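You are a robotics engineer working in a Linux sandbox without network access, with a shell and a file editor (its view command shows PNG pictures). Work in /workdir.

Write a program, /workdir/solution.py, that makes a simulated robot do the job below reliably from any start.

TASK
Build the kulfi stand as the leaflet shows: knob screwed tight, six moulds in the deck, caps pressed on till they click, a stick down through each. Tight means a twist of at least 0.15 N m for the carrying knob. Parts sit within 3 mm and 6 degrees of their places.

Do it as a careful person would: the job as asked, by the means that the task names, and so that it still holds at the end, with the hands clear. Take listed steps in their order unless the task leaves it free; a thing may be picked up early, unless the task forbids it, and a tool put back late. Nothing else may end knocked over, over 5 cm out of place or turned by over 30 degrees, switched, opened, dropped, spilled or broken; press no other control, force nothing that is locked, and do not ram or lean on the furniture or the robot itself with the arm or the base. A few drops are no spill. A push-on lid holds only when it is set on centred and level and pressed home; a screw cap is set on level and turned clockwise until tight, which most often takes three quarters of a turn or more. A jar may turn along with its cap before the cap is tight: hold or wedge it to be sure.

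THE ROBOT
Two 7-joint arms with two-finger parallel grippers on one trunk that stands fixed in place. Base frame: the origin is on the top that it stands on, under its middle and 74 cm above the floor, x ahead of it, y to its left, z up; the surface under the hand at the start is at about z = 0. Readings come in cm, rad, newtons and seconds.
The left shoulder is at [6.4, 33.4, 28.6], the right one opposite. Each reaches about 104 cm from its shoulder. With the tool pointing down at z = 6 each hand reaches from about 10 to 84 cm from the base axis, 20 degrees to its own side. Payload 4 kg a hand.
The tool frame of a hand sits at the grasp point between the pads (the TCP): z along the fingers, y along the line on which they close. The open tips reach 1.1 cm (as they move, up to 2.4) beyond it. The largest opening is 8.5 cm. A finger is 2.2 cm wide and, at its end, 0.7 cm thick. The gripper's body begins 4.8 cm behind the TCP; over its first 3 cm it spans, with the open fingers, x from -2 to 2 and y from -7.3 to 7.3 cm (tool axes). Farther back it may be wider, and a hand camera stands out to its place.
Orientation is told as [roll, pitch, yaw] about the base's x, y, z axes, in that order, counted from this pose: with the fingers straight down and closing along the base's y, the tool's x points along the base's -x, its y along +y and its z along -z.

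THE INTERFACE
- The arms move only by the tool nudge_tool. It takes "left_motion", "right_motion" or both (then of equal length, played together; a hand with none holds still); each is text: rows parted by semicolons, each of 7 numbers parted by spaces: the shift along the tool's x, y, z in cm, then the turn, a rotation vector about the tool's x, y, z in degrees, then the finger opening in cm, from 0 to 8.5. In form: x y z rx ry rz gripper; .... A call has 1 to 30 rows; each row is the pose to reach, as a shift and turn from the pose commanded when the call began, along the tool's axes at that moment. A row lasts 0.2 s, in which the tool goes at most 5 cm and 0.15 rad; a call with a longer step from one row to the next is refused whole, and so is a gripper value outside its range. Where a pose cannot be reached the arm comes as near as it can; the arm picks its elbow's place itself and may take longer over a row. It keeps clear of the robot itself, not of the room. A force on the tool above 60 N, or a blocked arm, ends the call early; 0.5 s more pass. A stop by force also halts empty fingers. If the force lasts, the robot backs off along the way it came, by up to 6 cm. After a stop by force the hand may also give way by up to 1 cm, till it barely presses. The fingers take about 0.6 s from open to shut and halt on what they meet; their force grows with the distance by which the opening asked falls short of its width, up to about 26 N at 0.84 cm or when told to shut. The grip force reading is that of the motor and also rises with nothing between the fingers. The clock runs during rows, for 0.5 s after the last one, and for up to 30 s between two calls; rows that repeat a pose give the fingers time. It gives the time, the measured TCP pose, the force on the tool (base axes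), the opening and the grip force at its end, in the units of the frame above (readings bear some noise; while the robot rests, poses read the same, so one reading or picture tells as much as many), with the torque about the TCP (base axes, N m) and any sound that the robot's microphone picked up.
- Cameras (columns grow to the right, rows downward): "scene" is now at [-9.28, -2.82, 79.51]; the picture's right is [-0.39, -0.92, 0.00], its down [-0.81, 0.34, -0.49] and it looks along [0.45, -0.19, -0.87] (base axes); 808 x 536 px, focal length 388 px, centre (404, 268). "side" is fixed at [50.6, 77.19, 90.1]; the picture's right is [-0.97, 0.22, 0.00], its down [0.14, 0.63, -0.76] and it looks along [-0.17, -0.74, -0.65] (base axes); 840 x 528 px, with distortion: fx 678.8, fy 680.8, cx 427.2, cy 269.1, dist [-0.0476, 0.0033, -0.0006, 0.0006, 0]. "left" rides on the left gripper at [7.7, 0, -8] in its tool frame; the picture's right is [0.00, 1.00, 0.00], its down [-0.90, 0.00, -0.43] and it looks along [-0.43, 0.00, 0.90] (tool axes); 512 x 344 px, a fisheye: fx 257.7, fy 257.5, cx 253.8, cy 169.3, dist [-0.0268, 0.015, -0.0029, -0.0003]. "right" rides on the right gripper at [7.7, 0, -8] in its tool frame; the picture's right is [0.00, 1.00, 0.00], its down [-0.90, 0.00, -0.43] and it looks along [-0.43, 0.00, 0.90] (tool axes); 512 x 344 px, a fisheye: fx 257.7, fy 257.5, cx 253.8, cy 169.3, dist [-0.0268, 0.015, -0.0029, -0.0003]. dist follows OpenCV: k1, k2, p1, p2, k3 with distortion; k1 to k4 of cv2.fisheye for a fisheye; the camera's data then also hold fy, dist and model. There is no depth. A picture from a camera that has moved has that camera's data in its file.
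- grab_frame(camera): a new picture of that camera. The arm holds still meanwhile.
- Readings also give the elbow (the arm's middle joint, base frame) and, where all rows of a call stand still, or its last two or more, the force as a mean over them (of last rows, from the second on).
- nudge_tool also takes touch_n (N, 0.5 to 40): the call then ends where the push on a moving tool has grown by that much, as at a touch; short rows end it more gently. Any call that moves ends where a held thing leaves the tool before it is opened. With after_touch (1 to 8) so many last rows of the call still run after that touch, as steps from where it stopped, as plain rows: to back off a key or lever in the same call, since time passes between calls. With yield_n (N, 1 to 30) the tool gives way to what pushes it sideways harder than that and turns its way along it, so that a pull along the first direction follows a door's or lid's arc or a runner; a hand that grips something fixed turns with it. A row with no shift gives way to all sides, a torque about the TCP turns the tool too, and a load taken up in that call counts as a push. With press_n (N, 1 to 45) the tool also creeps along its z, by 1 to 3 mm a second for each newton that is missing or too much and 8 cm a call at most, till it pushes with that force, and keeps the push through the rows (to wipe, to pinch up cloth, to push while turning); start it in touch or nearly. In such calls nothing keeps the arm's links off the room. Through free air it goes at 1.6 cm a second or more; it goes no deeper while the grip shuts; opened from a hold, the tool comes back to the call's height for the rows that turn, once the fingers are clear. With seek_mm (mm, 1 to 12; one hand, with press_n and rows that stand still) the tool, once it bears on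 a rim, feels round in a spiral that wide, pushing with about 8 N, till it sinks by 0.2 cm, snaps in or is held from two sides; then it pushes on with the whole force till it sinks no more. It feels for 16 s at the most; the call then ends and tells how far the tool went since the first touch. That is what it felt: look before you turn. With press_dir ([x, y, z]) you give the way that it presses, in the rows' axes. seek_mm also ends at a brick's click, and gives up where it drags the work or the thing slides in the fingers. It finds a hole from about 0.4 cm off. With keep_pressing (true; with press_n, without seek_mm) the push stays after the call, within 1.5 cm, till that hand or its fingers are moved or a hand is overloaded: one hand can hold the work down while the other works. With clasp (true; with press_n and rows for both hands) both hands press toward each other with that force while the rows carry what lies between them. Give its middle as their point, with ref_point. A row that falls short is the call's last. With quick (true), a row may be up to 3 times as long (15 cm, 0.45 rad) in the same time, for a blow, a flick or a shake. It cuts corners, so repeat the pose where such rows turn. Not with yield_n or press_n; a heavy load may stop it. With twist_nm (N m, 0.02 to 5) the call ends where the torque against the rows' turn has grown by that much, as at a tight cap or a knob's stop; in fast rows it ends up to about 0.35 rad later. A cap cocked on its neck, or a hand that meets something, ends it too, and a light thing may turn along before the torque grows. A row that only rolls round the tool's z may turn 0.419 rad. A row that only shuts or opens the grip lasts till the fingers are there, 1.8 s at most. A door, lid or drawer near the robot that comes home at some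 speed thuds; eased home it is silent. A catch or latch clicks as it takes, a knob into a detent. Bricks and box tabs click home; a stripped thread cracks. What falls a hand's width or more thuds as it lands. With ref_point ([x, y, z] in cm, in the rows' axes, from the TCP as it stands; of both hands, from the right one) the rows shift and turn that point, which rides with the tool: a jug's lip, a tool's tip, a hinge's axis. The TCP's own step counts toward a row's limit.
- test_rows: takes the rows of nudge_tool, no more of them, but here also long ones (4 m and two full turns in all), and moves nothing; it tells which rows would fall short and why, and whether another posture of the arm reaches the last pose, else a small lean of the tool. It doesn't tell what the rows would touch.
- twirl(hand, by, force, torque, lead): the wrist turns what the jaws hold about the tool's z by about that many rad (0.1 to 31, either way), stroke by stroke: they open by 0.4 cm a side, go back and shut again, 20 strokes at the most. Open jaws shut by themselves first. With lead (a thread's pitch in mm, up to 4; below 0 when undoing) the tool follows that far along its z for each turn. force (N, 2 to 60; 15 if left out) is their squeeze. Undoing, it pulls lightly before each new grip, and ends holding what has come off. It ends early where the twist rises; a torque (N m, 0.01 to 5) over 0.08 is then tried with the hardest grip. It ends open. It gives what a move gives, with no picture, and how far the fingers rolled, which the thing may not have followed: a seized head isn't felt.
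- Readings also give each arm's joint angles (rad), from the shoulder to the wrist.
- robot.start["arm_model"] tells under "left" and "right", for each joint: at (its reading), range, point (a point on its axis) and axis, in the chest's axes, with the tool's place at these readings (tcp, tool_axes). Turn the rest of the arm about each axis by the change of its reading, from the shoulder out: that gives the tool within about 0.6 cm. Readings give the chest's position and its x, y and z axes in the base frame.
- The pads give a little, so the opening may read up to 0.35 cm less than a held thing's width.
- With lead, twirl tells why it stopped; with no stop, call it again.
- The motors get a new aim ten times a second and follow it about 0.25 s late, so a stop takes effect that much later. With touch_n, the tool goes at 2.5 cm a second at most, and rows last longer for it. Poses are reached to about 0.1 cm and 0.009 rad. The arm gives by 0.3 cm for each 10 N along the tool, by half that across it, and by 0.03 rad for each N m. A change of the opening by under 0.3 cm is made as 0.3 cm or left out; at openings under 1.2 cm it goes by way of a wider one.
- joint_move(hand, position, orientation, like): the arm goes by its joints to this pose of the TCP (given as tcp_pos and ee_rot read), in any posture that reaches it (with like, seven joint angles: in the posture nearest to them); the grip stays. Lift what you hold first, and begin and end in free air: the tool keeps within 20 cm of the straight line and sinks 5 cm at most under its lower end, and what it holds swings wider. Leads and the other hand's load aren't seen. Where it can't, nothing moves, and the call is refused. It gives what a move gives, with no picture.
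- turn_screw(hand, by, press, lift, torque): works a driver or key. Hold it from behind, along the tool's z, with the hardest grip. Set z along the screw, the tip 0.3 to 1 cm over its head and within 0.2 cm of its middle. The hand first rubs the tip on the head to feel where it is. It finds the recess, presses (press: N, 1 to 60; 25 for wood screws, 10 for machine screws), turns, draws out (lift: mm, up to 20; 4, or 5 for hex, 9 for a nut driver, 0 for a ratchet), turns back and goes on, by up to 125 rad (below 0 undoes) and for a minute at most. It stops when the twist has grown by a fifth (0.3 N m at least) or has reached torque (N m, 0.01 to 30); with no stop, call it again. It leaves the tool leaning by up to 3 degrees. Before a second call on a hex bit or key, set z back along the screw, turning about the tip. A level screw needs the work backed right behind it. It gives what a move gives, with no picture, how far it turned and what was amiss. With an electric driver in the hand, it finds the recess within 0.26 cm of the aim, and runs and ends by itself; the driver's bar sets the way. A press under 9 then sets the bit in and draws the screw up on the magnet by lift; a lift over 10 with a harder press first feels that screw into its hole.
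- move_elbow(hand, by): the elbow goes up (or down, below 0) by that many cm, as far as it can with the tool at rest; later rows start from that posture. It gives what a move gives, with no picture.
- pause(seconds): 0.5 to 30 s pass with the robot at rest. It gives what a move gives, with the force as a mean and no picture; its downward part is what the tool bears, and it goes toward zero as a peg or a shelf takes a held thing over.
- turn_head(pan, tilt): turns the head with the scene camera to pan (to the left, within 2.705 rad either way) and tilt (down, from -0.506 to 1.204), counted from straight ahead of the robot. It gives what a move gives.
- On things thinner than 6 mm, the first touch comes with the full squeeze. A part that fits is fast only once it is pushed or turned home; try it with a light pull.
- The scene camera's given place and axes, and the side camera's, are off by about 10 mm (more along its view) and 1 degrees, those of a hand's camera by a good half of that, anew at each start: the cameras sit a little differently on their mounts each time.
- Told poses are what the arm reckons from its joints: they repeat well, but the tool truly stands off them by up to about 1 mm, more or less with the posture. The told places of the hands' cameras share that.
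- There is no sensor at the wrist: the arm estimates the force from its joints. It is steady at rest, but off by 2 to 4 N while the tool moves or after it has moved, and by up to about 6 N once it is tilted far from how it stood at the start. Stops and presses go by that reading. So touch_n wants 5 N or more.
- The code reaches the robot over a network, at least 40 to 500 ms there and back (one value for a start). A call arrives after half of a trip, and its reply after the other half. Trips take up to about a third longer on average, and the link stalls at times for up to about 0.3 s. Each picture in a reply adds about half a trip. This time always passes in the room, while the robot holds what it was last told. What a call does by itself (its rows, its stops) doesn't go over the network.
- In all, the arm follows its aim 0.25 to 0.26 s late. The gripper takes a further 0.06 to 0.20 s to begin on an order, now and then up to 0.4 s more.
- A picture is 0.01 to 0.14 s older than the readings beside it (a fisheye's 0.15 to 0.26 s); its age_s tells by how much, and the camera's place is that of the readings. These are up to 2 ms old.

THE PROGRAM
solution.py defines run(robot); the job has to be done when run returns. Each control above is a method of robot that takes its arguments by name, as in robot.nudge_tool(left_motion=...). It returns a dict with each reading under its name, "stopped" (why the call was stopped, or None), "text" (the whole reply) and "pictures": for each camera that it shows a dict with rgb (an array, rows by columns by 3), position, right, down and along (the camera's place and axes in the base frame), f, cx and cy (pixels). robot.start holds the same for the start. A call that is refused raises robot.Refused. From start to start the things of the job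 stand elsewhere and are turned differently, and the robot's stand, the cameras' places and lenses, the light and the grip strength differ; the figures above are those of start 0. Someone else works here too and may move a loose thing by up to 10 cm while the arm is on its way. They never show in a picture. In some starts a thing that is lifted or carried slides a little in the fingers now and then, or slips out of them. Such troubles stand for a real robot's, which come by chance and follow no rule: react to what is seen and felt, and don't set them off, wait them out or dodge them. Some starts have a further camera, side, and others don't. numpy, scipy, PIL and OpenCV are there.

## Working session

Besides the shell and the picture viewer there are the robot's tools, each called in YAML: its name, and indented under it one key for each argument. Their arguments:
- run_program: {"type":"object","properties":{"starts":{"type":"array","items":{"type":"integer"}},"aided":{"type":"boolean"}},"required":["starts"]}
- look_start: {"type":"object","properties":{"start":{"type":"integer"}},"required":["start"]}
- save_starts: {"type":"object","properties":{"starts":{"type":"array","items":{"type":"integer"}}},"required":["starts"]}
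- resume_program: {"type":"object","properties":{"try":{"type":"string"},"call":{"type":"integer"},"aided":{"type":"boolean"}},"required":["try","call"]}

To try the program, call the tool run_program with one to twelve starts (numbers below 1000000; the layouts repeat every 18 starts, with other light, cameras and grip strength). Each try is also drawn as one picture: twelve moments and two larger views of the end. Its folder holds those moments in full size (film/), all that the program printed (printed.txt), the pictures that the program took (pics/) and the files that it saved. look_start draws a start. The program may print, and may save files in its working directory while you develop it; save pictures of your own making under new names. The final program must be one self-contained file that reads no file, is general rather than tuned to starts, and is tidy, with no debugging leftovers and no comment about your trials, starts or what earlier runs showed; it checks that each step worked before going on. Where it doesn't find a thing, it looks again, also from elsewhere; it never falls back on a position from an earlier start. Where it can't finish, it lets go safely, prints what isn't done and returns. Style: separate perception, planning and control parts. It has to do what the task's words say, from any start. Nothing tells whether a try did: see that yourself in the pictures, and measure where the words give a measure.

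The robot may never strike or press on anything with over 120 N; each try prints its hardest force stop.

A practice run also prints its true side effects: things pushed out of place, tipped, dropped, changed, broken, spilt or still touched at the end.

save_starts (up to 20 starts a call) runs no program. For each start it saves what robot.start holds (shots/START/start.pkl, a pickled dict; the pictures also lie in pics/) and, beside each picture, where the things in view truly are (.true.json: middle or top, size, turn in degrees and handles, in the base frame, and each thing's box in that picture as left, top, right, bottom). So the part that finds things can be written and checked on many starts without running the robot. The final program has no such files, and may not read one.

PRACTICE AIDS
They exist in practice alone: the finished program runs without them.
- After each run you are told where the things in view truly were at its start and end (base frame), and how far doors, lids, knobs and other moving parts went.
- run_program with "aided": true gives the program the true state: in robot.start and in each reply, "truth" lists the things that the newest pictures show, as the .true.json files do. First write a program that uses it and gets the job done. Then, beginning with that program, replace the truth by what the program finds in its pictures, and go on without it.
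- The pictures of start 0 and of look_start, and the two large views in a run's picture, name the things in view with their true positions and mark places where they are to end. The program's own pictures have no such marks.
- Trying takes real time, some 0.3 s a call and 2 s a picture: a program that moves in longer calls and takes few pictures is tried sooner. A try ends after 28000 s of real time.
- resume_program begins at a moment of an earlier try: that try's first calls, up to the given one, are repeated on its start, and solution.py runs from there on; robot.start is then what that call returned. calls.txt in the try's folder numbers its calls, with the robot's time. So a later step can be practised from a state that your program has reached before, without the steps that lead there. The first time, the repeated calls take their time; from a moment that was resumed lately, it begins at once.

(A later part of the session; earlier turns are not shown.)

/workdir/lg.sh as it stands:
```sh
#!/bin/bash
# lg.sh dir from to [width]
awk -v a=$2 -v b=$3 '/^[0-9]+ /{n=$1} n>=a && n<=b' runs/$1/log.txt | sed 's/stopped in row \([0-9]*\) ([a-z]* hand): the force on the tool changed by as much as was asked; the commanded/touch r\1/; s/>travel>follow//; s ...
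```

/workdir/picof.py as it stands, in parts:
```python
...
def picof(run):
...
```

run_program:
  starts: [30,31,32,33,34,35,36,37,38,39,40,41]

```text
start 30: the program ran to its end; ended at 889 s after 521 calls; force stops 0; side effects: none; picture: runs/018_start30/film.png
truly, at the start (base frame, cm): kulfi stand base middle [37.8, -38.0, 4.4], turned -90.0 degrees; six-hole deck middle [52.5, -7.4, 1.1], turned -88.0 degrees; kulfi mould middle [20.0, -31.7, 4.3], turned -57.0 degrees; bamboo stick middle [45.1, -56.9, 7.4], turned 81.0 degrees; kulfi mould middle [24.5, -19.6, 4.3], turned -152.0 degrees; bamboo stick middle [44.4, -61.3, 7.4], turned 81.0 degrees; kulfi mould middle [31.1, -9.9, 4.3], turned -130.0 degrees; bamboo stick middle [43.7, -65.7, 7.4], turned 81.0 degrees; kulfi mould middle [11.4, -21.5, 4.3], turned 156.0 degrees; bamboo stick middle [49.1, -57.5, 7.4], turned 81.0 degrees; kulfi mould middle [37.7, -24.6, 4.3], turned -176.0 degrees; bamboo stick middle [48.3, -61.9, 7.4], turned 81.0 degrees; kulfi mould middle [22.8, -9.2, 4.3], turned 92.0 degrees; bamboo stick middle [47.6, -66.4, 7.4], turned 81.0 degrees; carrying knob middle [36.3, -63.1, 1.4], turned -103.0 degrees; mould cap middle [18.8, -75.0, 1.0], turned -50.0 degrees
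truly, at the end (base frame, cm): kulfi stand base middle [37.7, -38.0, 4.4], turned -90.0 degrees; six-hole deck middle [37.8, -38.0, 6.5], turned -126.0 degrees; kulfi mould middle [31.7, -40.7, 4.9], turned -11.0 degrees; bamboo stick middle [43.1, -41.9, 7.8], turned 73.0 degrees; kulfi mould middle [43.1, -41.9, 4.9], turned 160.0 degrees; bamboo stick middle [38.4, -31.4, 7.8], turned 110.0 degrees; kulfi mould middle [38.3, -31.4, 4.9], turned 118.0 degrees; bamboo stick middle [37.1, -44.4, 7.8], turned 100.0 degrees; kulfi mould middle [37.1, -44.5, 4.9], turned 87.0 degrees; bamboo stick middle [43.8, -35.2, 7.8], turned 107.0 degrees; kulfi mould middle [43.8, -35.2, 4.9], turned 159.0 degrees; bamboo stick middle [32.3, -34.1, 7.8], turned 105.0 degrees; kulfi mould middle [32.4, -34.1, 4.9], turned 33.0 degrees; bamboo stick middle [31.8, -40.7, 7.8], turned 103.0 degrees; carrying knob middle [37.7, -38.0, 9.0], turned 153.0 degrees; mould cap middle [37.1, -44.5, 9.4], turned 2.0 degrees
Setback: the mould has slipped out of the fingers.
The kulfi stand is built.

start 31: the program ran to its end; ended at 914 s after 449 calls; force stops 0; side effects: none; picture: runs/018_start31/film.png
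truly, at the start (base frame, cm): kulfi stand base middle [37.8, -38.0, 4.4], turned -90.0 degrees; six-hole deck middle [47.8, -8.2, 1.1], turned -93.0 degrees; kulfi mould middle [19.4, -29.3, 4.3], turned -176.0 degrees; bamboo stick middle [46.9, -58.9, 7.4], turned 94.0 degrees; kulfi mould middle [29.7, -14.7, 4.3], turned -24.0 degrees; bamboo stick middle [47.2, -63.4, 7.4], turned 94.0 degrees; kulfi mould middle [12.4, -8.8, 4.3], turned -84.0 degrees; bamboo stick middle [47.5, -67.9, 7.4], turned 94.0 degrees; kulfi mould middle [22.6, -35.9, 4.3], turned 166.0 degrees; bamboo stick middle [50.9, -58.6, 7.4], turned 94.0 degrees; kulfi mould middle [43.5, -22.6, 4.3], turned 102.0 degrees; bamboo stick middle [51.2, -63.1, 7.4], turned 94.0 degrees; kulfi mould middle [30.7, -24.0, 4.3], turned -11.0 degrees; bamboo stick middle [51.5, -67.6, 7.4], turned 94.0 degrees; carrying knob middle [12.0, -42.4, 1.4], turned -128.0 degrees; mould cap middle [39.9, -62.1, 1.0], turned 71.0 degrees
truly, at the end (base frame, cm): kulfi stand base middle [37.9, -38.0, 4.4], turned -89.0 degrees; six-hole deck middle [37.9, -38.0, 6.5], turned -131.0 degrees; kulfi mould middle [36.6, -44.5, 4.9], turned 101.0 degrees; bamboo stick middle [46.9, -58.9, 7.4], turned 94.0 degrees; kulfi mould middle [39.2, -31.6, 4.9], turned -128.0 degrees; bamboo stick middle [47.2, -63.4, 7.4], turned 94.0 degrees; kulfi mould middle [33.0, -33.6, 4.9], turned -173.0 degrees; bamboo stick middle [47.5, -67.9, 7.4], turned 94.0 degrees; kulfi mould middle [31.5, -40.1, 4.9], turned -143.0 degrees; bamboo stick middle [50.9, -58.6, 7.4], turned 94.0 degrees; kulfi mould middle [48.7, -16.2, 1.8], turned -89.0 degrees; bamboo stick middle [51.2, -63.1, 7.4], turned 94.0 degrees; kulfi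 mould middle [44.2, -35.8, 4.9], turned -24.0 degrees; bamboo stick middle [51.5, -67.6, 7.4], turned 94.0 degrees; carrying knob middle [37.9, -38.0, 9.0], turned 20.0 degrees; mould cap middle [39.9, -62.1, 1.0], turned 71.0 degrees
Setback: the mould isn't where it was.
Setback: the right hand didn't get where it was sent.
Setback: the right hand didn't get where it was sent.
Setback: the right hand didn't get where it was sent.
Setback: the right hand didn't get where it was sent.
Setback: the right hand didn't get where it was sent.
Setback: the right hand didn't get where it was sent.
Setback: the right hand didn't get where it was sent.
Setback: the right hand didn't get where it was sent.
Setback: the right hand didn't get where it was sent.
Stopped: the same step fails again and again. Not fitted: 1 x mould, 6 x cap, 6 x stick.

start 32: the program ran to its end; ended at 933 s after 545 calls; force stops 0; side effects: none; picture: runs/018_start32/film.png
truly, at the start (base frame, cm): kulfi stand base middle [41.0, -25.0, 4.4], turned -82.0 degrees; six-hole deck middle [43.0, 0.1, 1.1], turned -62.0 degrees; kulfi mould middle [17.5, -13.6, 4.3], turned -32.0 degrees; bamboo stick middle [38.3, -40.5, 7.4], turned 76.0 degrees; kulfi mould middle [13.6, -24.4, 4.3], turned 48.0 degrees; bamboo stick middle [37.2, -44.8, 7.4], turned 76.0 degrees; kulfi mould middle [26.2, -34.1, 4.3], turned -71.0 degrees; bamboo stick middle [36.1, -49.2, 7.4], turned 76.0 degrees; kulfi mould middle [24.0, 0.9, 4.3], turned -113.0 degrees; bamboo stick middle [42.2, -41.4, 7.4], turned 76.0 degrees; kulfi mould middle [21.3, -25.9, 4.3], turned -175.0 degrees; bamboo stick middle [41.1, -45.8, 7.4], turned 76.0 degrees; kulfi mould middle [15.4, 7.6, 4.3],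 turned 135.0 degrees; bamboo stick middle [40.0, -50.2, 7.4], turned 76.0 degrees; carrying knob middle [49.4, -47.6, 1.4], turned -13.0 degrees; mould cap middle [16.1, -38.1, 1.0], turned -115.0 degrees
truly, at the end (base frame, cm): kulfi stand base middle [40.8, -25.0, 4.4], turned -84.0 degrees; six-hole deck middle [40.9, -25.0, 6.5], turned -95.0 degrees; kulfi mould middle [34.2, -24.4, 4.9], turned -62.0 degrees; bamboo stick middle [44.7, -19.7, 7.8], turned 131.0 degrees; kulfi mould middle [43.5, -30.9, 4.9], turned -32.0 degrees; bamboo stick middle [43.6, -31.0, 7.8], turned 112.0 degrees; kulfi mould middle [38.1, -19.0, 4.9], turned -103.0 degrees; bamboo stick middle [38.1, -18.9, 7.8], turned 115.0 degrees; kulfi mould middle [47.4, -25.6, 4.9], turned -163.0 degrees; bamboo stick middle [47.5, -25.6, 7.8], turned 100.0 degrees; kulfi mould middle [37.0, -30.3, 4.9], turned -114.0 degrees; bamboo stick middle [37.1, -30.4, 7.8], turned 124.0 degrees; kulfi mould middle [44.7, -19.7, 4.9], turned 146.0 degrees; bamboo stick middle [34.2, -24.4, 7.8], turned 120.0 degrees; carrying knob middle [40.8, -25.0, 9.0], turned -129.0 degrees; mould cap middle [34.2, -24.4, 9.4], turned -2.0 degrees
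The kulfi stand is built.

start 33: the program ran to its end; ended at 1433 s after 728 calls; force stops 0; side effects: none; picture: runs/018_start33/film.png
truly, at the start (base frame, cm): kulfi stand base middle [37.8, -18.0, 4.4], turned -90.0 degrees; six-hole deck middle [46.8, 11.5, 1.1], turned -90.0 degrees; kulfi mould middle [21.3, -14.2, 4.3], turned -147.0 degrees; bamboo stick middle [40.9, -40.5, 7.4], turned 80.0 degrees; kulfi mould middle [20.0, -3.5, 4.3], turned -162.0 degrees; bamboo stick middle [40.1, -44.9, 7.4], turned 80.0 degrees; kulfi mould middle [9.6, 7.2, 4.3], turned -125.0 degrees; bamboo stick middle [39.3, -49.3, 7.4], turned 80.0 degrees; kulfi mould middle [30.6, 5.3, 4.3], turned -152.0 degrees; bamboo stick middle [44.8, -41.2, 7.4], turned 80.0 degrees; kulfi mould middle [32.7, 18.0, 4.3], turned -54.0 degrees; bamboo stick middle [44.0, -45.6, 7.4], turned 80.0 degrees; kulfi mould middle [11.6, 16.5, 4.3], turned -19.0 degrees; bamboo stick middle [43.3, -50.0, 7.4], turned 80.0 degrees; carrying knob middle [55.3, -46.3, 1.4], turned 162.0 degrees; mould cap middle [16.5, -34.8, 1.0], turned -80.0 degrees
truly, at the end (base frame, cm): kulfi stand base middle [37.8, -18.0, 4.4], turned -90.0 degrees; six-hole deck middle [37.8, -18.0, 6.5], turned -113.0 degrees; kulfi mould middle [43.8, -20.6, 4.9], turned 170.0 degrees; bamboo stick middle [43.9, -20.6, 7.8], turned 111.0 degrees; kulfi mould middle [37.0, -11.4, 4.9], turned -132.0 degrees; bamboo stick middle [38.6, -24.5, 7.8], turned 121.0 degrees; kulfi mould middle [32.5, -21.9, 4.9], turned 127.0 degrees; bamboo stick middle [37.1, -11.4, 7.8], turned 140.0 degrees; kulfi mould middle [43.0, -14.1, 4.9], turned -147.0 degrees; bamboo stick middle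 [43.1, -14.0, 7.8], turned 97.0 degrees; kulfi mould middle [31.7, -15.4, 4.9], turned -17.0 degrees; bamboo stick middle [31.8, -15.5, 7.8], turned 168.0 degrees; kulfi mould middle [38.5, -24.6, 4.9], turned -4.0 degrees; bamboo stick middle [32.6, -21.9, 7.8], turned 116.0 degrees; carrying knob middle [37.8, -18.0, 9.0], turned -58.0 degrees; mould cap middle [31.7, -15.4, 9.4], turned -12.0 degrees
Setback: the mould isn't where it was.
The kulfi stand is built.

start 34: the program ran to its end; ended at 1109 s after 595 calls; force stops 0; side effects: none; picture: runs/018_start34/film.png
truly, at the start (base frame, cm): kulfi stand base middle [41.2, -14.3, 4.4], turned 95.0 degrees; six-hole deck middle [48.5, 12.2, 1.1], turned -92.0 degrees; kulfi mould middle [31.5, 4.5, 4.3], turned -117.0 degrees; bamboo stick middle [42.6, -35.9, 7.4], turned 100.0 degrees; kulfi mould middle [19.2, -10.8, 4.3], turned -15.0 degrees; bamboo stick middle [43.4, -40.3, 7.4], turned 100.0 degrees; kulfi mould middle [13.7, 3.1, 4.3], turned -69.0 degrees; bamboo stick middle [44.1, -44.8, 7.4], turned 100.0 degrees; kulfi mould middle [13.5, -20.8, 4.3], turned -144.0 degrees; bamboo stick middle [46.6, -35.2, 7.4], turned 100.0 degrees; kulfi mould middle [23.9, 0.7, 4.3], turned -93.0 degrees; bamboo stick middle [47.3, -39.7, 7.4], turned 100.0 degrees; kulfi mould middle [27.7, 18.6, 4.3], turned 167.0 degrees; bamboo stick middle [48.1, -44.1, 7.4], turned 100.0 degrees; carrying knob middle [21.2, -27.1, 1.4], turned 75.0 degrees; mould cap middle [31.7, -30.3, 1.0], turned 144.0 degrees
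truly, at the end (base frame, cm): kulfi stand base middle [41.2, -14.3, 4.4], turned 95.0 degrees; six-hole deck middle [41.3, -14.3, 6.5], turned -115.0 degrees; kulfi mould middle [46.8, -10.6, 4.9], turned -144.0 degrees; bamboo stick middle [46.8, -10.6, 7.8], turned 133.0 degrees; kulfi mould middle [35.3, -11.5, 4.9], turned -73.0 degrees; bamboo stick middle [40.8, -7.8, 7.8], turned 160.0 degrees; kulfi mould middle [35.8, -18.0, 4.9], turned -83.0 degrees; bamboo stick middle [35.4, -11.4, 7.8], turned 153.0 degrees; kulfi mould middle [47.3, -17.1, 4.9], turned 173.0 degrees; bamboo stick middle [47.4, -17.2, 7.8], turned 135.0 degrees; kulfi mould middle [40.8, -7.8, 4.9], turned 150.0 degrees; bamboo stick middle [41.8, -20.9, 7.8], turned 127.0 degrees; kulfi mould middle [41.8, -20.9, 4.9], turned 55.0 degrees; bamboo stick middle [35.9, -18.0, 7.8], turned 141.0 degrees; carrying knob middle [41.2, -14.3, 9.0], turned -171.0 degrees; mould cap middle [46.8, -10.6, 9.4], turned 145.0 degrees
Setback: the mould has slipped out of the fingers.
Setback: the cap couldn't be gripped.
The kulfi stand is built.

start 35: the program ran to its end; ended at 917 s after 561 calls; force stops 0; side effects: none; picture: runs/018_start35/film.png
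truly, at the start (base frame, cm): kulfi stand base middle [41.5, 0.1, 4.4], turned 12.0 degrees; six-hole deck middle [50.3, 32.6, 1.1], turned -95.0 degrees; kulfi mould middle [28.9, 16.9, 4.3], turned -150.0 degrees; bamboo stick middle [42.5, -16.2, 7.4], turned 87.0 degrees; kulfi mould middle [29.3, 24.9, 4.3], turned 100.0 degrees; bamboo stick middle [42.3, -20.7, 7.4], turned 87.0 degrees; kulfi mould middle [16.9, 39.2, 4.3], turned -12.0 degrees; bamboo stick middle [42.1, -25.2, 7.4], turned 87.0 degrees; kulfi mould middle [8.9, 12.6, 4.3], turned -128.0 degrees; bamboo stick middle [46.5, -16.4, 7.4], turned 87.0 degrees; kulfi mould middle [8.6, 23.4, 4.3], turned 49.0 degrees; bamboo stick middle [46.3, -20.8, 7.4], turned 87.0 degrees; kulfi mould middle [22.9, 0.4, 4.3], turned 44.0 degrees; bamboo stick middle [46.1, -25.3, 7.4], turned 87.0 degrees; carrying knob middle [28.3, -23.4, 1.4], turned -95.0 degrees; mould cap middle [11.2, -4.7, 1.0], turned 163.0 degrees
truly, at the end (base frame, cm): kulfi stand base middle [41.5, 0.2, 4.4], turned 12.0 degrees; six-hole deck middle [41.5, 0.2, 6.5], turned -138.0 degrees; kulfi mould middle [43.5, 6.5, 4.9], turned 175.0 degrees; bamboo stick middle [45.9, -4.8, 7.8], turned 77.0 degrees; kulfi mould middle [36.9, 5.1, 4.9], turned 102.0 degrees; bamboo stick middle [39.5, -6.1, 7.8], turned 50.0 degrees; kulfi mould middle [46.0, -4.8, 4.9], turned -49.0 degrees; bamboo stick middle [37.0, 5.1, 7.8], turned 125.0 degrees; kulfi mould middle [35.0, -1.2, 4.9], turned -5.0 degrees; bamboo stick middle [48.0, 1.6, 7.8], turned 104.0 degrees; kulfi mould middle [39.4, -6.1, 4.9], turned 42.0 degrees; bamboo stick middle [43.6, 6.5, 7.8], turned 115.0 degrees; kulfi mould middle [47.9, 1.6, 4.9], turned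 92.0 degrees; bamboo stick middle [35.0, -1.3, 7.8], turned 124.0 degrees; carrying knob middle [41.5, 0.2, 9.0], turned 25.0 degrees; mould cap middle [43.5, 6.5, 9.4], turned -163.0 degrees
The kulfi stand is built.

start 36: the program ran to its end; ended at 1028 s after 635 calls; force stops 0; side effects: none; picture: runs/018_start36/film.png
truly, at the start (base frame, cm): kulfi stand base middle [37.8, -23.0, 4.4], turned -90.0 degrees; six-hole deck middle [48.6, 7.3, 1.1], turned -91.0 degrees; kulfi mould middle [7.6, -13.6, 4.3], turned -82.0 degrees; bamboo stick middle [47.2, -48.8, 7.4], turned 85.0 degrees; kulfi mould middle [47.4, -6.7, 4.3], turned -73.0 degrees; bamboo stick middle [46.8, -53.3, 7.4], turned 85.0 degrees; kulfi mould middle [9.5, 3.3, 4.3], turned 13.0 degrees; bamboo stick middle [46.4, -57.7, 7.4], turned 85.0 degrees; kulfi mould middle [32.0, 1.2, 4.3], turned -90.0 degrees; bamboo stick middle [51.2, -49.1, 7.4], turned 85.0 degrees; kulfi mould middle [39.9, -9.3, 4.3], turned 159.0 degrees; bamboo stick middle [50.8, -53.6, 7.4], turned 85.0 degrees; kulfi mould middle [25.9, -3.0, 4.3], turned -86.0 degrees; bamboo stick middle [50.4, -58.1, 7.4], turned 85.0 degrees; carrying knob middle [42.8, -39.4, 1.4], turned -77.0 degrees; mould cap middle [15.2, -24.1, 1.0], turned 163.0 degrees
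truly, at the end (base frame, cm): kulfi stand base middle [37.8, -22.9, 4.4], turned -90.0 degrees; six-hole deck middle [37.8, -22.9, 6.5], turned -129.0 degrees; kulfi mould middle [36.8, -29.4, 4.9], turned 118.0 degrees; bamboo stick middle [43.9, -20.6, 7.8], turned 125.0 degrees; kulfi mould middle [43.9, -20.5, 4.9], turned -86.0 degrees; bamboo stick middle [38.7, -16.5, 7.8], turned 107.0 degrees; kulfi mould middle [43.0, -27.0, 4.9], turned 76.0 degrees; bamboo stick middle [36.9, -29.3, 7.8], turned 122.0 degrees; kulfi mould middle [31.6, -25.3, 4.9], turned -87.0 degrees; bamboo stick middle [43.0, -27.1, 7.8], turned 136.0 degrees; kulfi mould middle [38.8, -16.5, 4.9], turned -152.0 degrees; bamboo stick middle [32.7, -18.9, 7.8], turned 150.0 degrees; kulfi mould middle [32.7, -18.8, 4.9], turned -150.0 degrees; bamboo stick middle [31.7, -25.3, 7.8], turned 106.0 degrees; carrying knob middle [37.8, -22.9, 9.0], turned 60.0 degrees; mould cap middle [32.7, -18.8, 9.4], turned 166.0 degrees
Setback: the deck has slipped out of the fingers.
Setback: the mould has slipped out of the fingers.
The kulfi stand is built.

start 37: the program ran to its end; ended at 900 s after 540 calls; force stops 0; side effects: none; picture: runs/018_start37/film.png
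truly, at the start (base frame, cm): kulfi stand base middle [34.9, -19.8, 4.4], turned -89.0 degrees; six-hole deck middle [45.3, 6.9, 1.1], turned -91.0 degrees; kulfi mould middle [9.7, -12.1, 4.3], turned 161.0 degrees; bamboo stick middle [39.4, -38.8, 7.4], turned 96.0 degrees; kulfi mould middle [48.5, -12.6, 4.3], turned 166.0 degrees; bamboo stick middle [39.8, -43.2, 7.4], turned 96.0 degrees; kulfi mould middle [29.6, 5.4, 4.3], turned -44.0 degrees; bamboo stick middle [40.2, -47.7, 7.4], turned 96.0 degrees; kulfi mould middle [27.8, -4.0, 4.3], turned 117.0 degrees; bamboo stick middle [43.3, -38.4, 7.4], turned 96.0 degrees; kulfi mould middle [28.5, -36.4, 4.3], turned -134.0 degrees; bamboo stick middle [43.8, -42.8, 7.4], turned 96.0 degrees; kulfi mould middle [10.9, -1.9, 4.3], turned -61.0 degrees; bamboo stick middle [44.2, -47.3, 7.4], turned 96.0 degrees; carrying knob middle [12.4, -42.6, 1.4], turned 106.0 degrees; mould cap middle [50.9, -31.3, 1.0], turned 93.0 degrees
truly, at the end (base frame, cm): kulfi stand base middle [34.9, -19.8, 4.4], turned -89.0 degrees; six-hole deck middle [34.9, -19.7, 6.5], turned -113.0 degrees; kulfi mould middle [35.6, -26.3, 4.9], turned 151.0 degrees; bamboo stick middle [41.0, -22.3, 7.8], turned 124.0 degrees; kulfi mould middle [40.9, -22.3, 4.9], turned 144.0 degrees; bamboo stick middle [34.1, -13.3, 7.8], turned 148.0 degrees; kulfi mould middle [34.0, -13.3, 4.9], turned 22.0 degrees; bamboo stick middle [28.7, -17.3, 7.8], turned 163.0 degrees; kulfi mould middle [40.0, -15.8, 4.9], turned 126.0 degrees; bamboo stick middle [40.1, -15.9, 7.8], turned 142.0 degrees; kulfi mould middle [28.7, -17.3, 4.9], turned -113.0 degrees; bamboo stick middle [35.7, -26.2, 7.8], turned 122.0 degrees; kulfi mould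 middle [29.6, -23.8, 4.9], turned -27.0 degrees; bamboo stick middle [29.6, -23.8, 7.8], turned 115.0 degrees; carrying knob middle [34.9, -19.8, 9.0], turned -89.0 degrees; mould cap middle [35.6, -26.3, 9.4], turned -54.0 degrees
The kulfi stand is built.

start 38: the program ran to its end; ended at 1197 s after 632 calls; force stops 0; side effects: none; picture: runs/018_start38/film.png
truly, at the start (base frame, cm): kulfi stand base middle [42.0, 0.9, 4.4], turned -1.0 degrees; six-hole deck middle [41.6, 33.4, 1.1], turned 94.0 degrees; kulfi mould middle [13.8, 8.1, 4.3], turned 149.0 degrees; bamboo stick middle [42.4, -17.7, 7.4], turned 92.0 degrees; kulfi mould middle [10.1, 22.1, 4.3], turned 158.0 degrees; bamboo stick middle [42.6, -22.2, 7.4], turned 92.0 degrees; kulfi mould middle [24.0, 38.3, 4.3], turned -9.0 degrees; bamboo stick middle [42.8, -26.7, 7.4], turned 92.0 degrees; kulfi mould middle [36.3, 18.6, 4.3], turned 132.0 degrees; bamboo stick middle [46.4, -17.5, 7.4], turned 92.0 degrees; kulfi mould middle [27.1, 7.6, 4.3], turned -106.0 degrees; bamboo stick middle [46.6, -22.0, 7.4], turned 92.0 degrees; kulfi mould middle [25.5, 14.7, 4.3], turned 85.0 degrees; bamboo stick middle [46.8, -26.5, 7.4], turned 92.0 degrees; carrying knob middle [31.1, -12.4, 1.4], turned 66.0 degrees; mould cap middle [25.7, -29.0, 1.0], turned 113.0 degrees
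truly, at the end (base frame, cm): kulfi stand base middle [41.5, 1.1, 4.4], turned -1.0 degrees; six-hole deck middle [41.5, 1.1, 6.5], turned 51.0 degrees; kulfi mould middle [36.4, 5.2, 4.9], turned -145.0 degrees; bamboo stick middle [46.5, -3.0, 7.8], turned 83.0 degrees; kulfi mould middle [40.4, -5.5, 4.9], turned 143.0 degrees; bamboo stick middle [40.4, -5.5, 7.8], turned 116.0 degrees; kulfi mould middle [35.4, -1.3, 4.9], turned -157.0 degrees; bamboo stick middle [42.5, 7.6, 7.8], turned 127.0 degrees; kulfi mould middle [47.6, 3.4, 4.9], turned 31.0 degrees; bamboo stick middle [47.6, 3.4, 7.8], turned 112.0 degrees; kulfi mould middle [46.5, -3.1, 4.9], turned -98.0 degrees; bamboo stick middle [36.3, 5.2, 7.8], turned 127.0 degrees; kulfi mould middle [42.6, 7.6, 4.9], turned 58.0 degrees; bamboo stick middle [35.5, -1.3, 7.8], turned 128.0 degrees; carrying knob middle [41.5, 1.1, 9.0], turned -108.0 degrees; mould cap middle [35.4, -1.3, 9.4], turned -89.0 degrees
Setback: the knob didn't go in.
The kulfi stand is built.

start 39: the program ran to its end; ended at 830 s after 522 calls; force stops 0; side effects: none; picture: runs/018_start39/film.png
truly, at the start (base frame, cm): kulfi stand base middle [37.4, -17.7, 4.4], turned -88.0 degrees; six-hole deck middle [45.3, 12.2, 1.1], turned -91.0 degrees; kulfi mould middle [24.6, 21.0, 4.3], turned -4.0 degrees; bamboo stick middle [44.8, -32.9, 7.4], turned 82.0 degrees; kulfi mould middle [11.5, -4.5, 4.3], turned 37.0 degrees; bamboo stick middle [44.1, -37.4, 7.4], turned 82.0 degrees; kulfi mould middle [3.5, 8.1, 4.3], turned 88.0 degrees; bamboo stick middle [43.5, -41.8, 7.4], turned 82.0 degrees; kulfi mould middle [21.5, 0.6, 4.3], turned -179.0 degrees; bamboo stick middle [48.7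, -33.5, 7.4], turned 82.0 degrees; kulfi mould middle [23.0, 7.5, 4.3], turned 133.0 degrees; bamboo stick middle [48.1, -37.9, 7.4], turned 82.0 degrees; kulfi mould middle [42.6, -1.9, 4.3], turned 132.0 degrees; bamboo stick middle [47.5, -42.4, 7.4], turned 82.0 degrees; carrying knob middle [49.6, -2.6, 1.4], turned -16.0 degrees; mould cap middle [18.4, -34.3, 1.0], turned -34.0 degrees
truly, at the end (base frame, cm): kulfi stand base middle [37.5, -17.7, 4.4], turned -88.0 degrees; six-hole deck middle [37.5, -17.7, 6.5], turned -116.0 degrees; kulfi mould middle [31.9, -21.3, 4.9], turned -17.0 degrees; bamboo stick middle [42.9, -14.0, 7.8], turned 75.0 degrees; kulfi mould middle [31.5, -14.8, 4.9], turned 18.0 degrees; bamboo stick middle [36.9, -11.1, 7.8], turned 126.0 degrees; kulfi mould middle [37.8, -24.3, 4.9], turned 67.0 degrees; bamboo stick middle [37.8, -24.3, 7.8], turned 110.0 degrees; kulfi mould middle [42.9, -14.0, 4.9], turned 180.0 degrees; bamboo stick middle [43.3, -20.6, 7.8], turned 100.0 degrees; kulfi mould middle [37.0, -11.1, 4.9], turned 11.0 degrees; bamboo stick middle [31.9, -21.2, 7.8], turned 79.0 degrees; kulfi mould middle [43.3, -20.6, 4.9], turned 87.0 degrees; bamboo stick middle [31.5, -14.8, 7.8], turned 143.0 degrees; carrying knob middle [37.5, -17.7, 9.0], turned 89.0 degrees; mould cap middle [31.5, -14.8, 9.4], turned 46.0 degrees
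The kulfi stand is built.

start 40: the program ran to its end; ended at 1069 s after 596 calls; force stops 0; side effects: none; picture: runs/018_start40/film.png
truly, at the start (base frame, cm): kulfi stand base middle [41.7, -30.2, 4.4], turned 166.0 degrees; six-hole deck middle [47.7, 1.3, 1.1], turned -92.0 degrees; kulfi mould middle [26.1, -17.3, 4.3], turned -158.0 degrees; bamboo stick middle [43.4, -45.6, 7.4], turned 92.0 degrees; kulfi mould middle [26.4, -26.3, 4.3], turned -97.0 degrees; bamboo stick middle [43.5, -50.1, 7.4], turned 92.0 degrees; kulfi mould middle [16.5, -13.7, 4.3], turned 152.0 degrees; bamboo stick middle [43.6, -54.6, 7.4], turned 92.0 degrees; kulfi mould middle [26.4, 8.0, 4.3], turned 44.0 degrees; bamboo stick middle [47.4, -45.5, 7.4], turned 92.0 degrees; kulfi mould middle [26.1, -5.1, 4.3], turned -60.0 degrees; bamboo stick middle [47.5, -50.0, 7.4], turned 92.0 degrees; kulfi mould middle [10.9, 0.0, 4.3], turned -112.0 degrees; bamboo stick middle [47.6, -54.5, 7.4], turned 92.0 degrees; carrying knob middle [25.9, -32.6, 1.4], turned 5.0 degrees; mould cap middle [27.0, -50.9, 1.0], turned -116.0 degrees
truly, at the end (base frame, cm): kulfi stand base middle [41.5, -29.9, 4.4], turned 163.0 degrees; six-hole deck middle [41.5, -29.9, 6.5], turned -134.0 degrees; kulfi mould middle [47.9, -28.0, 4.9], turned 174.0 degrees; bamboo stick middle [46.3, -34.4, 7.8], turned 109.0 degrees; kulfi mould middle [40.0, -36.3, 4.9], turned 178.0 degrees; bamboo stick middle [43.0, -23.5, 7.8], turned 97.0 degrees; kulfi mould middle [46.2, -34.3, 4.9], turned 75.0 degrees; bamboo stick middle [39.9, -36.2, 7.8], turned 115.0 degrees; kulfi mould middle [36.6, -25.3, 4.9], turned -103.0 degrees; bamboo stick middle [47.9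, -27.9, 7.8], turned 115.0 degrees; kulfi mould middle [43.0, -23.5, 4.9], turned 4.0 degrees; bamboo stick middle [36.7, -25.3, 7.8], turned 126.0 degrees; kulfi mould middle [35.1, -31.7, 4.9], turned -118.0 degrees; bamboo stick middle [35.1, -31.7, 7.8], turned 102.0 degrees; carrying knob middle [41.5, -29.9, 9.0], turned -164.0 degrees; mould cap middle [47.9, -28.0, 9.4], turned -145.0 degrees
Setback: the mould has slipped out of the fingers.
The kulfi stand is built.

start 41: the program ran to its end; ended at 1100 s after 634 calls; force stops 0; side effects: none; picture: runs/018_start41/film.png
truly, at the start (base frame, cm): kulfi stand base middle [39.5, -41.3, 4.4], turned 173.0 degrees; six-hole deck middle [45.5, -7.4, 1.1], turned -93.0 degrees; kulfi mould middle [34.9, -23.0, 4.3], turned -85.0 degrees; bamboo stick middle [42.9, -57.5, 7.4], turned 84.0 degrees; kulfi mould middle [15.2, -6.4, 4.3], turned 51.0 degrees; bamboo stick middle [42.4, -61.9, 7.4], turned 84.0 degrees; kulfi mould middle [24.8, -24.8, 4.3], turned -130.0 degrees; bamboo stick middle [42.0, -66.4, 7.4], turned 84.0 degrees; kulfi mould middle [29.2, -9.0, 4.3], turned 89.0 degrees; bamboo stick middle [46.9, -57.9, 7.4], turned 84.0 degrees; kulfi mould middle [21.5, -34.4, 4.3], turned -21.0 degrees; bamboo stick middle [46.4, -62.4, 7.4], turned 84.0 degrees; kulfi mould middle [12.6, -20.7, 4.3], turned -28.0 degrees; bamboo stick middle [46.0, -66.8, 7.4], turned 84.0 degrees; carrying knob middle [51.6, -75.8, 1.4], turned -154.0 degrees; mould cap middle [24.6, -75.2, 1.0], turned 0.0 degrees
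truly, at the end (base frame, cm): kulfi stand base middle [39.5, -41.3, 4.4], turned 172.0 degrees; six-hole deck middle [39.5, -41.2, 6.5], turned -140.0 degrees; kulfi mould middle [45.9, -40.0, 4.9], turned -114.0 degrees; bamboo stick middle [45.9, -40.0, 7.8], turned 109.0 degrees; kulfi mould middle [35.2, -36.2, 4.9], turned -38.0 degrees; bamboo stick middle [37.2, -47.4, 7.8], turned 134.0 degrees; kulfi mould middle [33.0, -42.3, 4.9], turned -139.0 degrees; bamboo stick middle [33.1, -42.3, 7.8], turned 109.0 degrees; kulfi mould middle [41.8, -35.0, 4.9], turned -39.0 degrees; bamboo stick middle [43.7, -46.2, 7.8], turned 119.0 degrees; kulfi mould middle [37.2, -47.4, 4.9], turned 101.0 degrees; bamboo stick middle [41.8, -35.0, 7.8], turned 57.0 degrees; kulfi mould middle [43.7, -46.2, 4.9], turned -110.0 degrees; bamboo stick middle [35.2, -36.1, 7.8], turned 117.0 degrees; carrying knob middle [39.5, -41.3, 9.0], turned -131.0 degrees; mould cap middle [37.2, -47.4, 9.4], turned -63.0 degrees
Setback: the mould has slipped out of the fingers.
Setback: the mould has slipped out of the fingers.
The kulfi stand is built.
```

```bash
cd /workdir; grep -n '!!' runs/018_start31/log.txt | head -3; awk '/^[0-9]+ /{n=$1} /^!!/{print n, $0}' runs/018_start3[1348]/log.txt | uniq -f1 | head -20
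```

```text
219:!! Setback: the mould isn't where it was.
546:!! Setback: the right hand didn't get where it was sent.
550:!! Setback: the right hand didn't get where it was sent.
171 !! Setback: the mould isn't where it was.
414 !! Setback: the right hand didn't get where it was sent.
439 !! Stopped: the same step fails again and again. Not fitted: 1 x mould, 6 x cap, 6 x stick.
182 !! Setback: the mould isn't where it was.
727 !! The kulfi stand is built.
229 !! Setback: the mould has slipped out of the fingers.
394 !! Setback: the cap couldn't be gripped.
594 !! The kulfi stand is built.
150 !! Setback: the knob didn't go in.
630 !! The kulfi stand is built.
```

View /workdir/runs/018_start31/film.png

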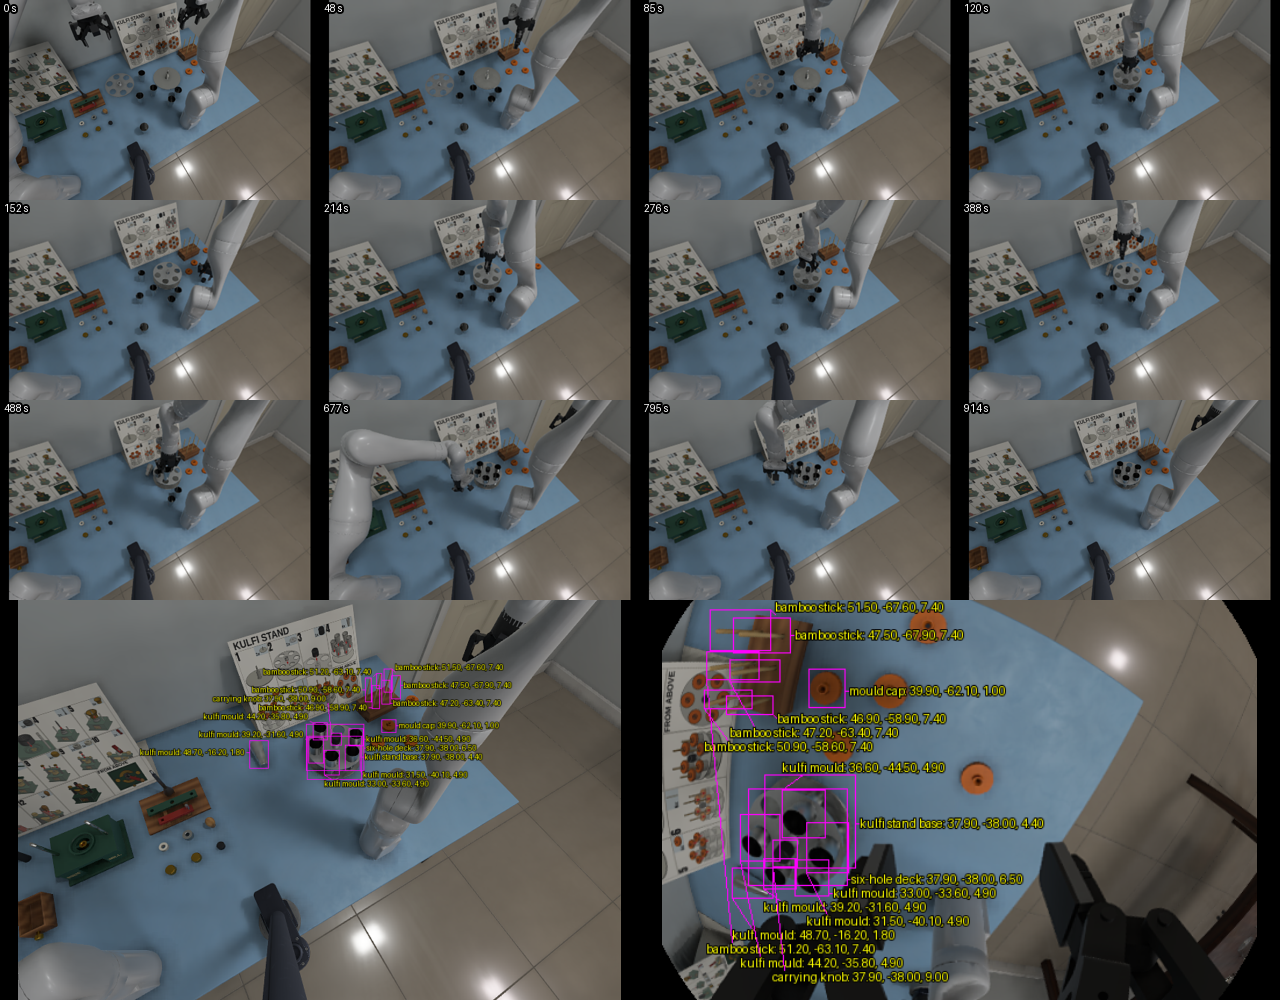

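```bash
cd /workdir; ./lg.sh 018_start31 158 176 220; echo ...; ./lg.sh 018_start31 176 420 220 | grep -n "#\s*\(plan\|push\|track\|follow\|recog\|chart\|transfer\)\|!!" | tail -22 | cut -c1-260; ./lg.sh 018_start31 395 421 220
```

```text
159 338s mould>pick>approach>follow>order r [43.55,-22.56,20.7] F [-1,0,-2] w 6.0 q7 -0.0   
   # mould at [43.56,-22.58] z0.00: [43.58,-22.57] yaw 0.000 g -0.10 sup 1.00 seen 1.00
161 339s mould>pick>go>follow>order r [43.57,-22.55,12.71] F [0,0,-1] w 6.0 q7 -0.0   
   # mould at [43.58,-22.57] z0.00: NOT [43.6,-22.97] yaw 0.000 g 0.12 sup 0.14 seen 1.00
   # find_again mould False [43.58,-22.57]
   # mould at [43.58,-22.57] z0.00: NOT [43.6,-22.97] yaw 0.000 g 0.12 sup 0.14 seen 1.00
   # find_again mould False [43.58,-22.57]
163 342s mould>pick>inspect>measure>views_from>follow>order r [43.59,-22.53,19.05] F [0,-0,-1] Mz -0.20 w 6.0 q7 -0.0   
   # mould at [43.58,-22.57] z0.00: NOT [42.9,-22.36] yaw 0.000 g 0.09 sup 0.06 seen 1.00
   # find_again mould False [43.58,-22.57]
   # mould at [43.58,-22.57] z0.00: NOT [42.9,-22.36] yaw 0.000 g 0.09 sup 0.06 seen 1.00
   # find_again mould False [43.58,-22.57]
165 344s mould>pick>inspect>measure>views_from>follow>order r [43.63,-22.61,27.03] F [0,2,-2] Mz -0.26 w 5.97 q7 -0.0   
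   # mould at [43.58,-22.57] z0.00: NOT [43.58,-22.57] yaw 0.000 g 0.00 sup 0.00 seen 1.00
   # find_again mould False [43.58,-22.57]
   # mould at [43.58,-22.57] z0.00: NOT [43.58,-22.57] yaw 0.000 g 0.00 sup 0.00 seen 1.00
   # find_again mould False [43.58,-22.57]
167 348s mould>pick>inspect>measure>views_from>follow>order r [43.61,-22.62,28.99] F [-0,1,-1] Mz -0.19 w 6.0 q3 -0.3 q7 1.5   
   # mould at [43.58,-22.57] z0.00: NOT [44.06,-22.44] yaw 0.000 g 0.06 sup 0.11 seen 1.00
   # find_again mould False [43.58,-22.57]
   # mould at [43.58,-22.57] z0.00: NOT [44.06,-22.44] yaw 0.000 g 0.06 sup 0.11 seen 1.00
   # find_again mould False [43.58,-22.57]
169 352s mould>pick>inspect>measure>views_from>follow>order r [43.63,-22.61,29] F [-0,0,-1] Mz -0.17 w 6.0 q7 -0.1   
170 356s mould>pick>inspect>measure>views_from>follow>order r [43.55,-22.53,29.01] F [0,1,0] Mz -0.16 w 6.0 q7 -1.6   
   # mould at [43.58,-22.57] z0.00: NOT [43.58,-22.57] yaw 0.000 g 0.00 sup 0.00 seen 1.00
   # find_again mould False [43.58,-22.57]
   # mould at [43.58,-22.57] z0.00: NOT [43.58,-22.57] yaw 0.000 g 0.00 sup 0.00 seen 1.00
   # find_again mould False [43.58,-22.57]
!! Setback: the mould isn't where it was.
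172 357s back_off>rise>order r [43.58,-22.56,34] F [0,0,-0] Mz -0.16 w 6.0 q7 -1.6   
173 360s search>seek>views_from>follow>order r [39.6,-30.67,20.01] F [-0,1,1] w 8.53 q3 0.3 q7 -2.0   
175 364s search>seek>views_from>follow>order r [49.31,-29.5,20.01] F [0,1,-1] w 8.53 q7 -0.9   
...
185:   # track mould mid [44.54,-27.2,1.73] axis [0.7,-0.71,0.11] astray
186:   # plan NONE
187:   # push mould mid [44.54,-27.2,1.73] axis [0.7,-0.71,0.11] astray left from [42.07,-24.68,5.06] lean -0.00 by [-6.99,7.15,0] DRAG
190:   # plan NONE
191:   # push mould mid [44.54,-27.2,1.73] axis [0.7,-0.71,0.11] astray left from [42.07,-24.68,5.06] lean 0.00 by [-6.99,7.15,0] DRAG
194:   # plan NONE
195:   # push mould mid [44.54,-27.2,1.73] axis [0.7,-0.71,0.11] astray right from [42.07,-24.68,5.06] lean 0.00 by [-6.99,7.15,0] DRAG
209:   # recognise None
210:   # follow score 0.82 [44.77,-25.93,2.23] [0.73,-0.68,0.1]
211:   # track mould mid [44.77,-25.93,1.73] axis [0.73,-0.68,0.11] astray
212:   # plan NONE
213:   # push mould mid [44.77,-25.93,1.73] axis [0.73,-0.68,0.11] astray right from [42.18,-23.53,5.05] lean 0.00 by [-7.34,6.79,0] DRAG
227:   # recognise None
228:   # follow score 0.79 [47.24,-16.46,2.3] [0.99,-0.09,0.09]
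229:   # track mould mid [47.23,-16.45,1.73] axis [0.99,-0.09,0.11] astray
236:   # recognise None
237:   # follow score 0.77 [47.25,-16.49,2.32] [0.99,-0.13,0.09]
238:   # track mould mid [47.24,-16.49,1.73] axis [0.99,-0.13,0.11] astray
239:   # plan mould mid [47.24,-16.49,1.73] axis [0.99,-0.13,0.11] astray cost -1.2 right at [47.98,-16.58,2.78] twist -0.5 lean -0.00 griplean 1.46 foot [-4.97,-0,1.52] stop ([44.05,-15.82,5.11],1.46)
250:!! Setback: the right hand didn't get where it was sent.
254:!! Setback: the right hand didn't get where it was sent.
258:!! Setback: the right hand didn't get where it was sent.
396 811s search>seek>views_from>follow>order r [53.69,-22.73,20.04] F [-0,-1,-2] w 8.53 q7 -0.9   
398 815s search>seek>views_from>follow>order r [55.55,-13.05,20.02] F [-0,0,-1] w 8.53 q7 -0.1   
400 818s search>seek>views_from>follow>order r [47.56,-7.49,19.95] F [2,1,0] w 8.53 q3 -0.4 q7 0.8   
402 822s search>seek>views_from>follow>order r [39.14,-12.48,20.02] F [0,1,-1] Mz -0.14 w 8.53 q3 -0.8 q7 1.8   
   # recognise None
   # follow score 0.77 [47.25,-16.49,2.32] [0.99,-0.13,0.09]
   # track mould mid [47.24,-16.49,1.73] axis [0.99,-0.13,0.11] astray
   # plan mould mid [47.24,-16.49,1.73] axis [0.99,-0.13,0.11] astray cost -1.2 right at [47.98,-16.58,2.78] twist -0.5 lean -0.00 griplean 1.46 foot [-4.97,-0,1.52] stop ([44.05,-15.82,5.11],1.46)
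404 828s mould>pick_fallen>approach>lift_elbow>order r [39.14,-12.47,20.01] F [-1,0,-1] w 8.53 q3 -0.5 q7 1.9 {'by': 1.544803343581009}  
406 832s mould>pick_fallen>approach>follow>order r [44.09,-14.36,17.18] F [0,1,0] w 6.03 q7 0.7   
407 835s mould>pick_fallen>approach>follow>order r [47.97,-16.57,14.8] F [0,0,-0] Mz -0.11 w 6.03 q3 0.2 q7 -0.4   
408 836s mould>pick_fallen>go>follow>order r [47.91,-16.62,7.66] F [1,-0,-0] w 6.03 q3 0.2 q7 -0.3   
409 840s mould>pick_fallen>lower>slide>order r [47.93,-16.61,2.7] F [0,0,1] w 6.03 q3 0.2 q7 -0.3 {t6.0}  
410 842s mould>pick_fallen>seize>set_fingers>order r [47.93,-16.6,2.72] F [0,-0,1] w 4.0 q3 0.2 q7 -0.3   
411 844s mould>pick_fallen>rise>order r [47.91,-16.64,5.73] F [1,2,-2] Mz -0.14 w 4.0 q3 0.2 q7 -0.3   
412 846s mould>set_down>order r [47.82,-16.71,35.8] F [-1,1,-1] Mz -0.20 w 4.0 q3 0.2 q7 -0.4   
413 849s mould>set_down>order r [53.27,-12.6,35.67] F [1,-1,0] w 4.0 q3 0.7 q7 -1.8   
414 855s mould>set_down>order r [44.09,-15.78,28.34] F [2,-1,1] w 4.0 q3 -0.9 q7 -3.1   
!! Setback: the right hand didn't get where it was sent.
415 856s back_off>rise>order r [44.05,-15.73,33.37] F [1,-2,-1] w 4.0 q3 -0.8 q7 -2.9   
416 857s mould>insert>sight>put_aside>rise>order r [44.11,-15.71,37.4] F [1,-3,1] w 4.0 q3 -0.8 q7 -2.7   
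417 859s mould>insert>sight>put_aside>set_down>order r [44.25,-15.76,27.88] F [1,-2,0] Mz 0.18 w 4.0 q3 -0.9 q7 -3.1   
!! Setback: the right hand didn't get where it was sent.
418 861s back_off>rise>order r [44.32,-15.8,32.87] F [2,-1,1] w 4.0 q3 -0.8 q7 -2.9   
419 862s mould>insert>sight>put_aside>rise>order r [44.22,-15.82,36.89] F [3,-3,-0] Mz 0.12 w 4.0 q3 -0.8 q7 -2.7   
420 864s mould>insert>sight>put_aside>set_down>order r [44.19,-15.72,28.04] F [2,-2,1] Mz 0.35 w 4.0 q3 -0.9 q7 -3.1   
!! Setback: the right hand didn't get where it was sent.
421 865s back_off>rise>order r [44.14,-15.75,33.09] F [2,-2,0] Mz 0.13 w 4.0 q3 -0.8 q7 -2.9   
```

```bash
cd /workdir; cat picof.py; ./lg.sh 018_start33 168 184 200 | grep -v "find_again\|z0.00: NOT"; ./lg.sh 018_start33 184 330 230 | grep "#\s*\(plan\|push\|track\|recog\|chart\)\|!!" | head; cat runs/018_start31/calls.txt | sed -n 158,164p | cut -c1-200
```

```text
"""picof(run) -> list of (call, where, file, following '#' lines)"""
import glob,re
def picof(run):
    L=open(f'/workdir/runs/{run}/log.txt').read().split('\n')
    fs=[f for f in sorted(glob.glob(f'/workdir/runs/{run}/pics/*t.png'),key=lambda f:int(f.split('/')[-1].split('_')[0])) if not f.split('/')[-1].startswith('000')]
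    out=[];last=''
    for i,l in enumerate(L):
        if ' PIC ' in l:
            notes=[]
            for m in L[i+1:]:
                if not m.startswith('   #'): break
                notes.append(m[5:])
            w=float(re.search(r' w ([-\d.]+)',last).group(1))
            out.append(dict(call=int(l.split()[0]),where=l.split()[1],f=fs[len(out)],notes=notes,w=w,last=last))
        elif ' w ' in l and l[:1].isdigit(): last=l
    assert len(out)==len(fs),(len(out),len(fs))
    return out
def views(run,test=lambda p:True):
    import lib,numpy as np
    P=picof(run);eyes={h:lib.Eye() for h in lib.HANDS}
    for p in P:
        h='right' if 'right' in p['f'] else 'left';e=eyes[h]
        if len(e.table_colours)<9 or test(p): v=lib.mk(p['f'],e,p['w'])
        if test(p): p['hand']=h;yield p,v
        for n in p['notes']:
            if n.startswith('calibrate'):
                m=[np.array(eval(x)) for x in re.findall(r'\[.*?\]',n)]
                for hh,x in zip(('left','right') if len(m)==2 else (h,),m): eyes[hh].mount=np.r_[x[:3],np.radians(x[3:])]
   # mould at [43.08,-14.06] z0.60: [43.07,-14.11] yaw 0.072 g -0.07 sup 1.00 seen 1.00
   # transfer mould mid [20.11,-3.57,4.25] axis [0,0,1] cost 0.4 right at [20.11,-3.57,8.7] twist 0.0 lean 0.00 griplean 0.00 foot [0,-0,8.7] stop None
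170 376s mould>pick>approach>follow>order r [20.09,-3.63,20.71] F [2,-1,-0] Mz -0.18 w 6.08 q3 -0.7 q7 -0.2   
   # mould at [20.11,-3.57] z0.00: [20.1,-3.5] yaw -0.000 g -0.11 sup 1.00 seen 1.00
172 378s mould>pick>go>follow>order r [20.06,-3.51,12.68] F [0,1,1] w 6.08 q3 -0.6 q7 -0.4   
174 380s mould>pick>inspect>measure>views_from>follow>order r [20.1,-3.47,19.03] F [1,0,-0] w 6.08 q3 -0.7 q7 -0.2   
176 382s mould>pick>inspect>measure>views_from>follow>order r [20.15,-3.48,26.99] F [0,1,-1] Mz 0.13 w 6.08 q3 -0.7 q7 -0.1   
178 387s mould>pick>inspect>measure>views_from>follow>order r [20.18,-3.5,29.02] F [-1,-0,0] w 6.08 q3 -1.0 q7 1.4   
180 391s mould>pick>inspect>measure>views_from>follow>order r [20.07,-3.5,29.04] F [0,-1,1] w 6.08 q3 -0.7 q7 -0.2   
181 395s mould>pick>inspect>measure>views_from>follow>order r [20.2,-3.5,28.98] F [-1,-1,2] Mz 0.15 w 6.08 q3 -0.6 q7 -1.7   
!! Setback: the mould isn't where it was.
183 397s back_off>rise>order r [20.13,-3.53,34.05] F [1,0,-2] Mz -0.20 w 6.08 q3 -0.6 q7 -1.6   
184 400s search>seek>views_from>follow>order r [23.59,-11.78,19.93] F [-1,0,1] Mz 0.14 w 8.53 q3 -0.4 q7 -2.1   
   # recognise None
   # track mould mid [11.54,-4.21,1.73] axis [-0.99,-0.07,0.11] astray
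   # recognise None
   # track mould mid [11.67,-4.2,1.73] axis [-0.99,-0.07,0.11] astray
   # plan mould mid [11.67,-4.2,1.73] axis [-0.99,-0.07,0.11] astray cost -1.7 right at [10.93,-4.25,2.78] twist -1.3 lean 0.00 griplean -1.46 foot [4.97,0,1.52] stop ([17.31,-4.27,3.29],-0.0)
   # plan mould mid [11.67,-4.2,1.73] axis [-0.99,-0.07,0.11] astray cost -1.4 left at [10.93,-4.25,2.78] twist 1.5 lean 0.00 griplean -1.46 foot [4.97,0,1.52] stop ([17.33,-3.67,3.29],-0.0)
   # recognise None
   # track mould mid [17.71,-4.8,1.73] axis [-0.91,0.39,0.11] astray
   # plan mould mid [17.71,-4.8,1.73] axis [-0.91,0.39,0.11] astray cost -1.7 right at [17.02,-4.51,2.78] twist 1.5 lean 0.00 griplean 1.46 foot [-4.97,0,1.52] stop ([21.96,4.86,5.11],1.46)
   # plan mould mid [17.71,-4.8,1.73] axis [-0.91,0.39,0.11] astray cost -1.4 left at [17.02,-4.51,2.78] twist -2.3 lean 0.00 griplean 1.46 foot [-4.97,0,1.52] stop ([24.94,-3.79,5.11],1.46)
158 334.9 s test_rows
159 337.5 s nudge_tool
160 337.7 s grab_frame
161 339.3 s nudge_tool
162 339.6 s grab_frame
163 341.5 s nudge_tool
164 341.7 s grab_frame
```

```bash
cd /workdir; python - <<'E'
from picof import picof
import cv2,numpy as np
rows=[]
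for run,calls in (('018_start31',(160,162,164)),('018_start33',(171,173,175))):
    P={p['call']:p for p in picof(run)}
    rows.append(np.hstack([cv2.imread(P[c]['f']) for c in calls]))
cv2.imwrite('v/a.png',np.vstack(rows))
E
```

```text
(no output)
```

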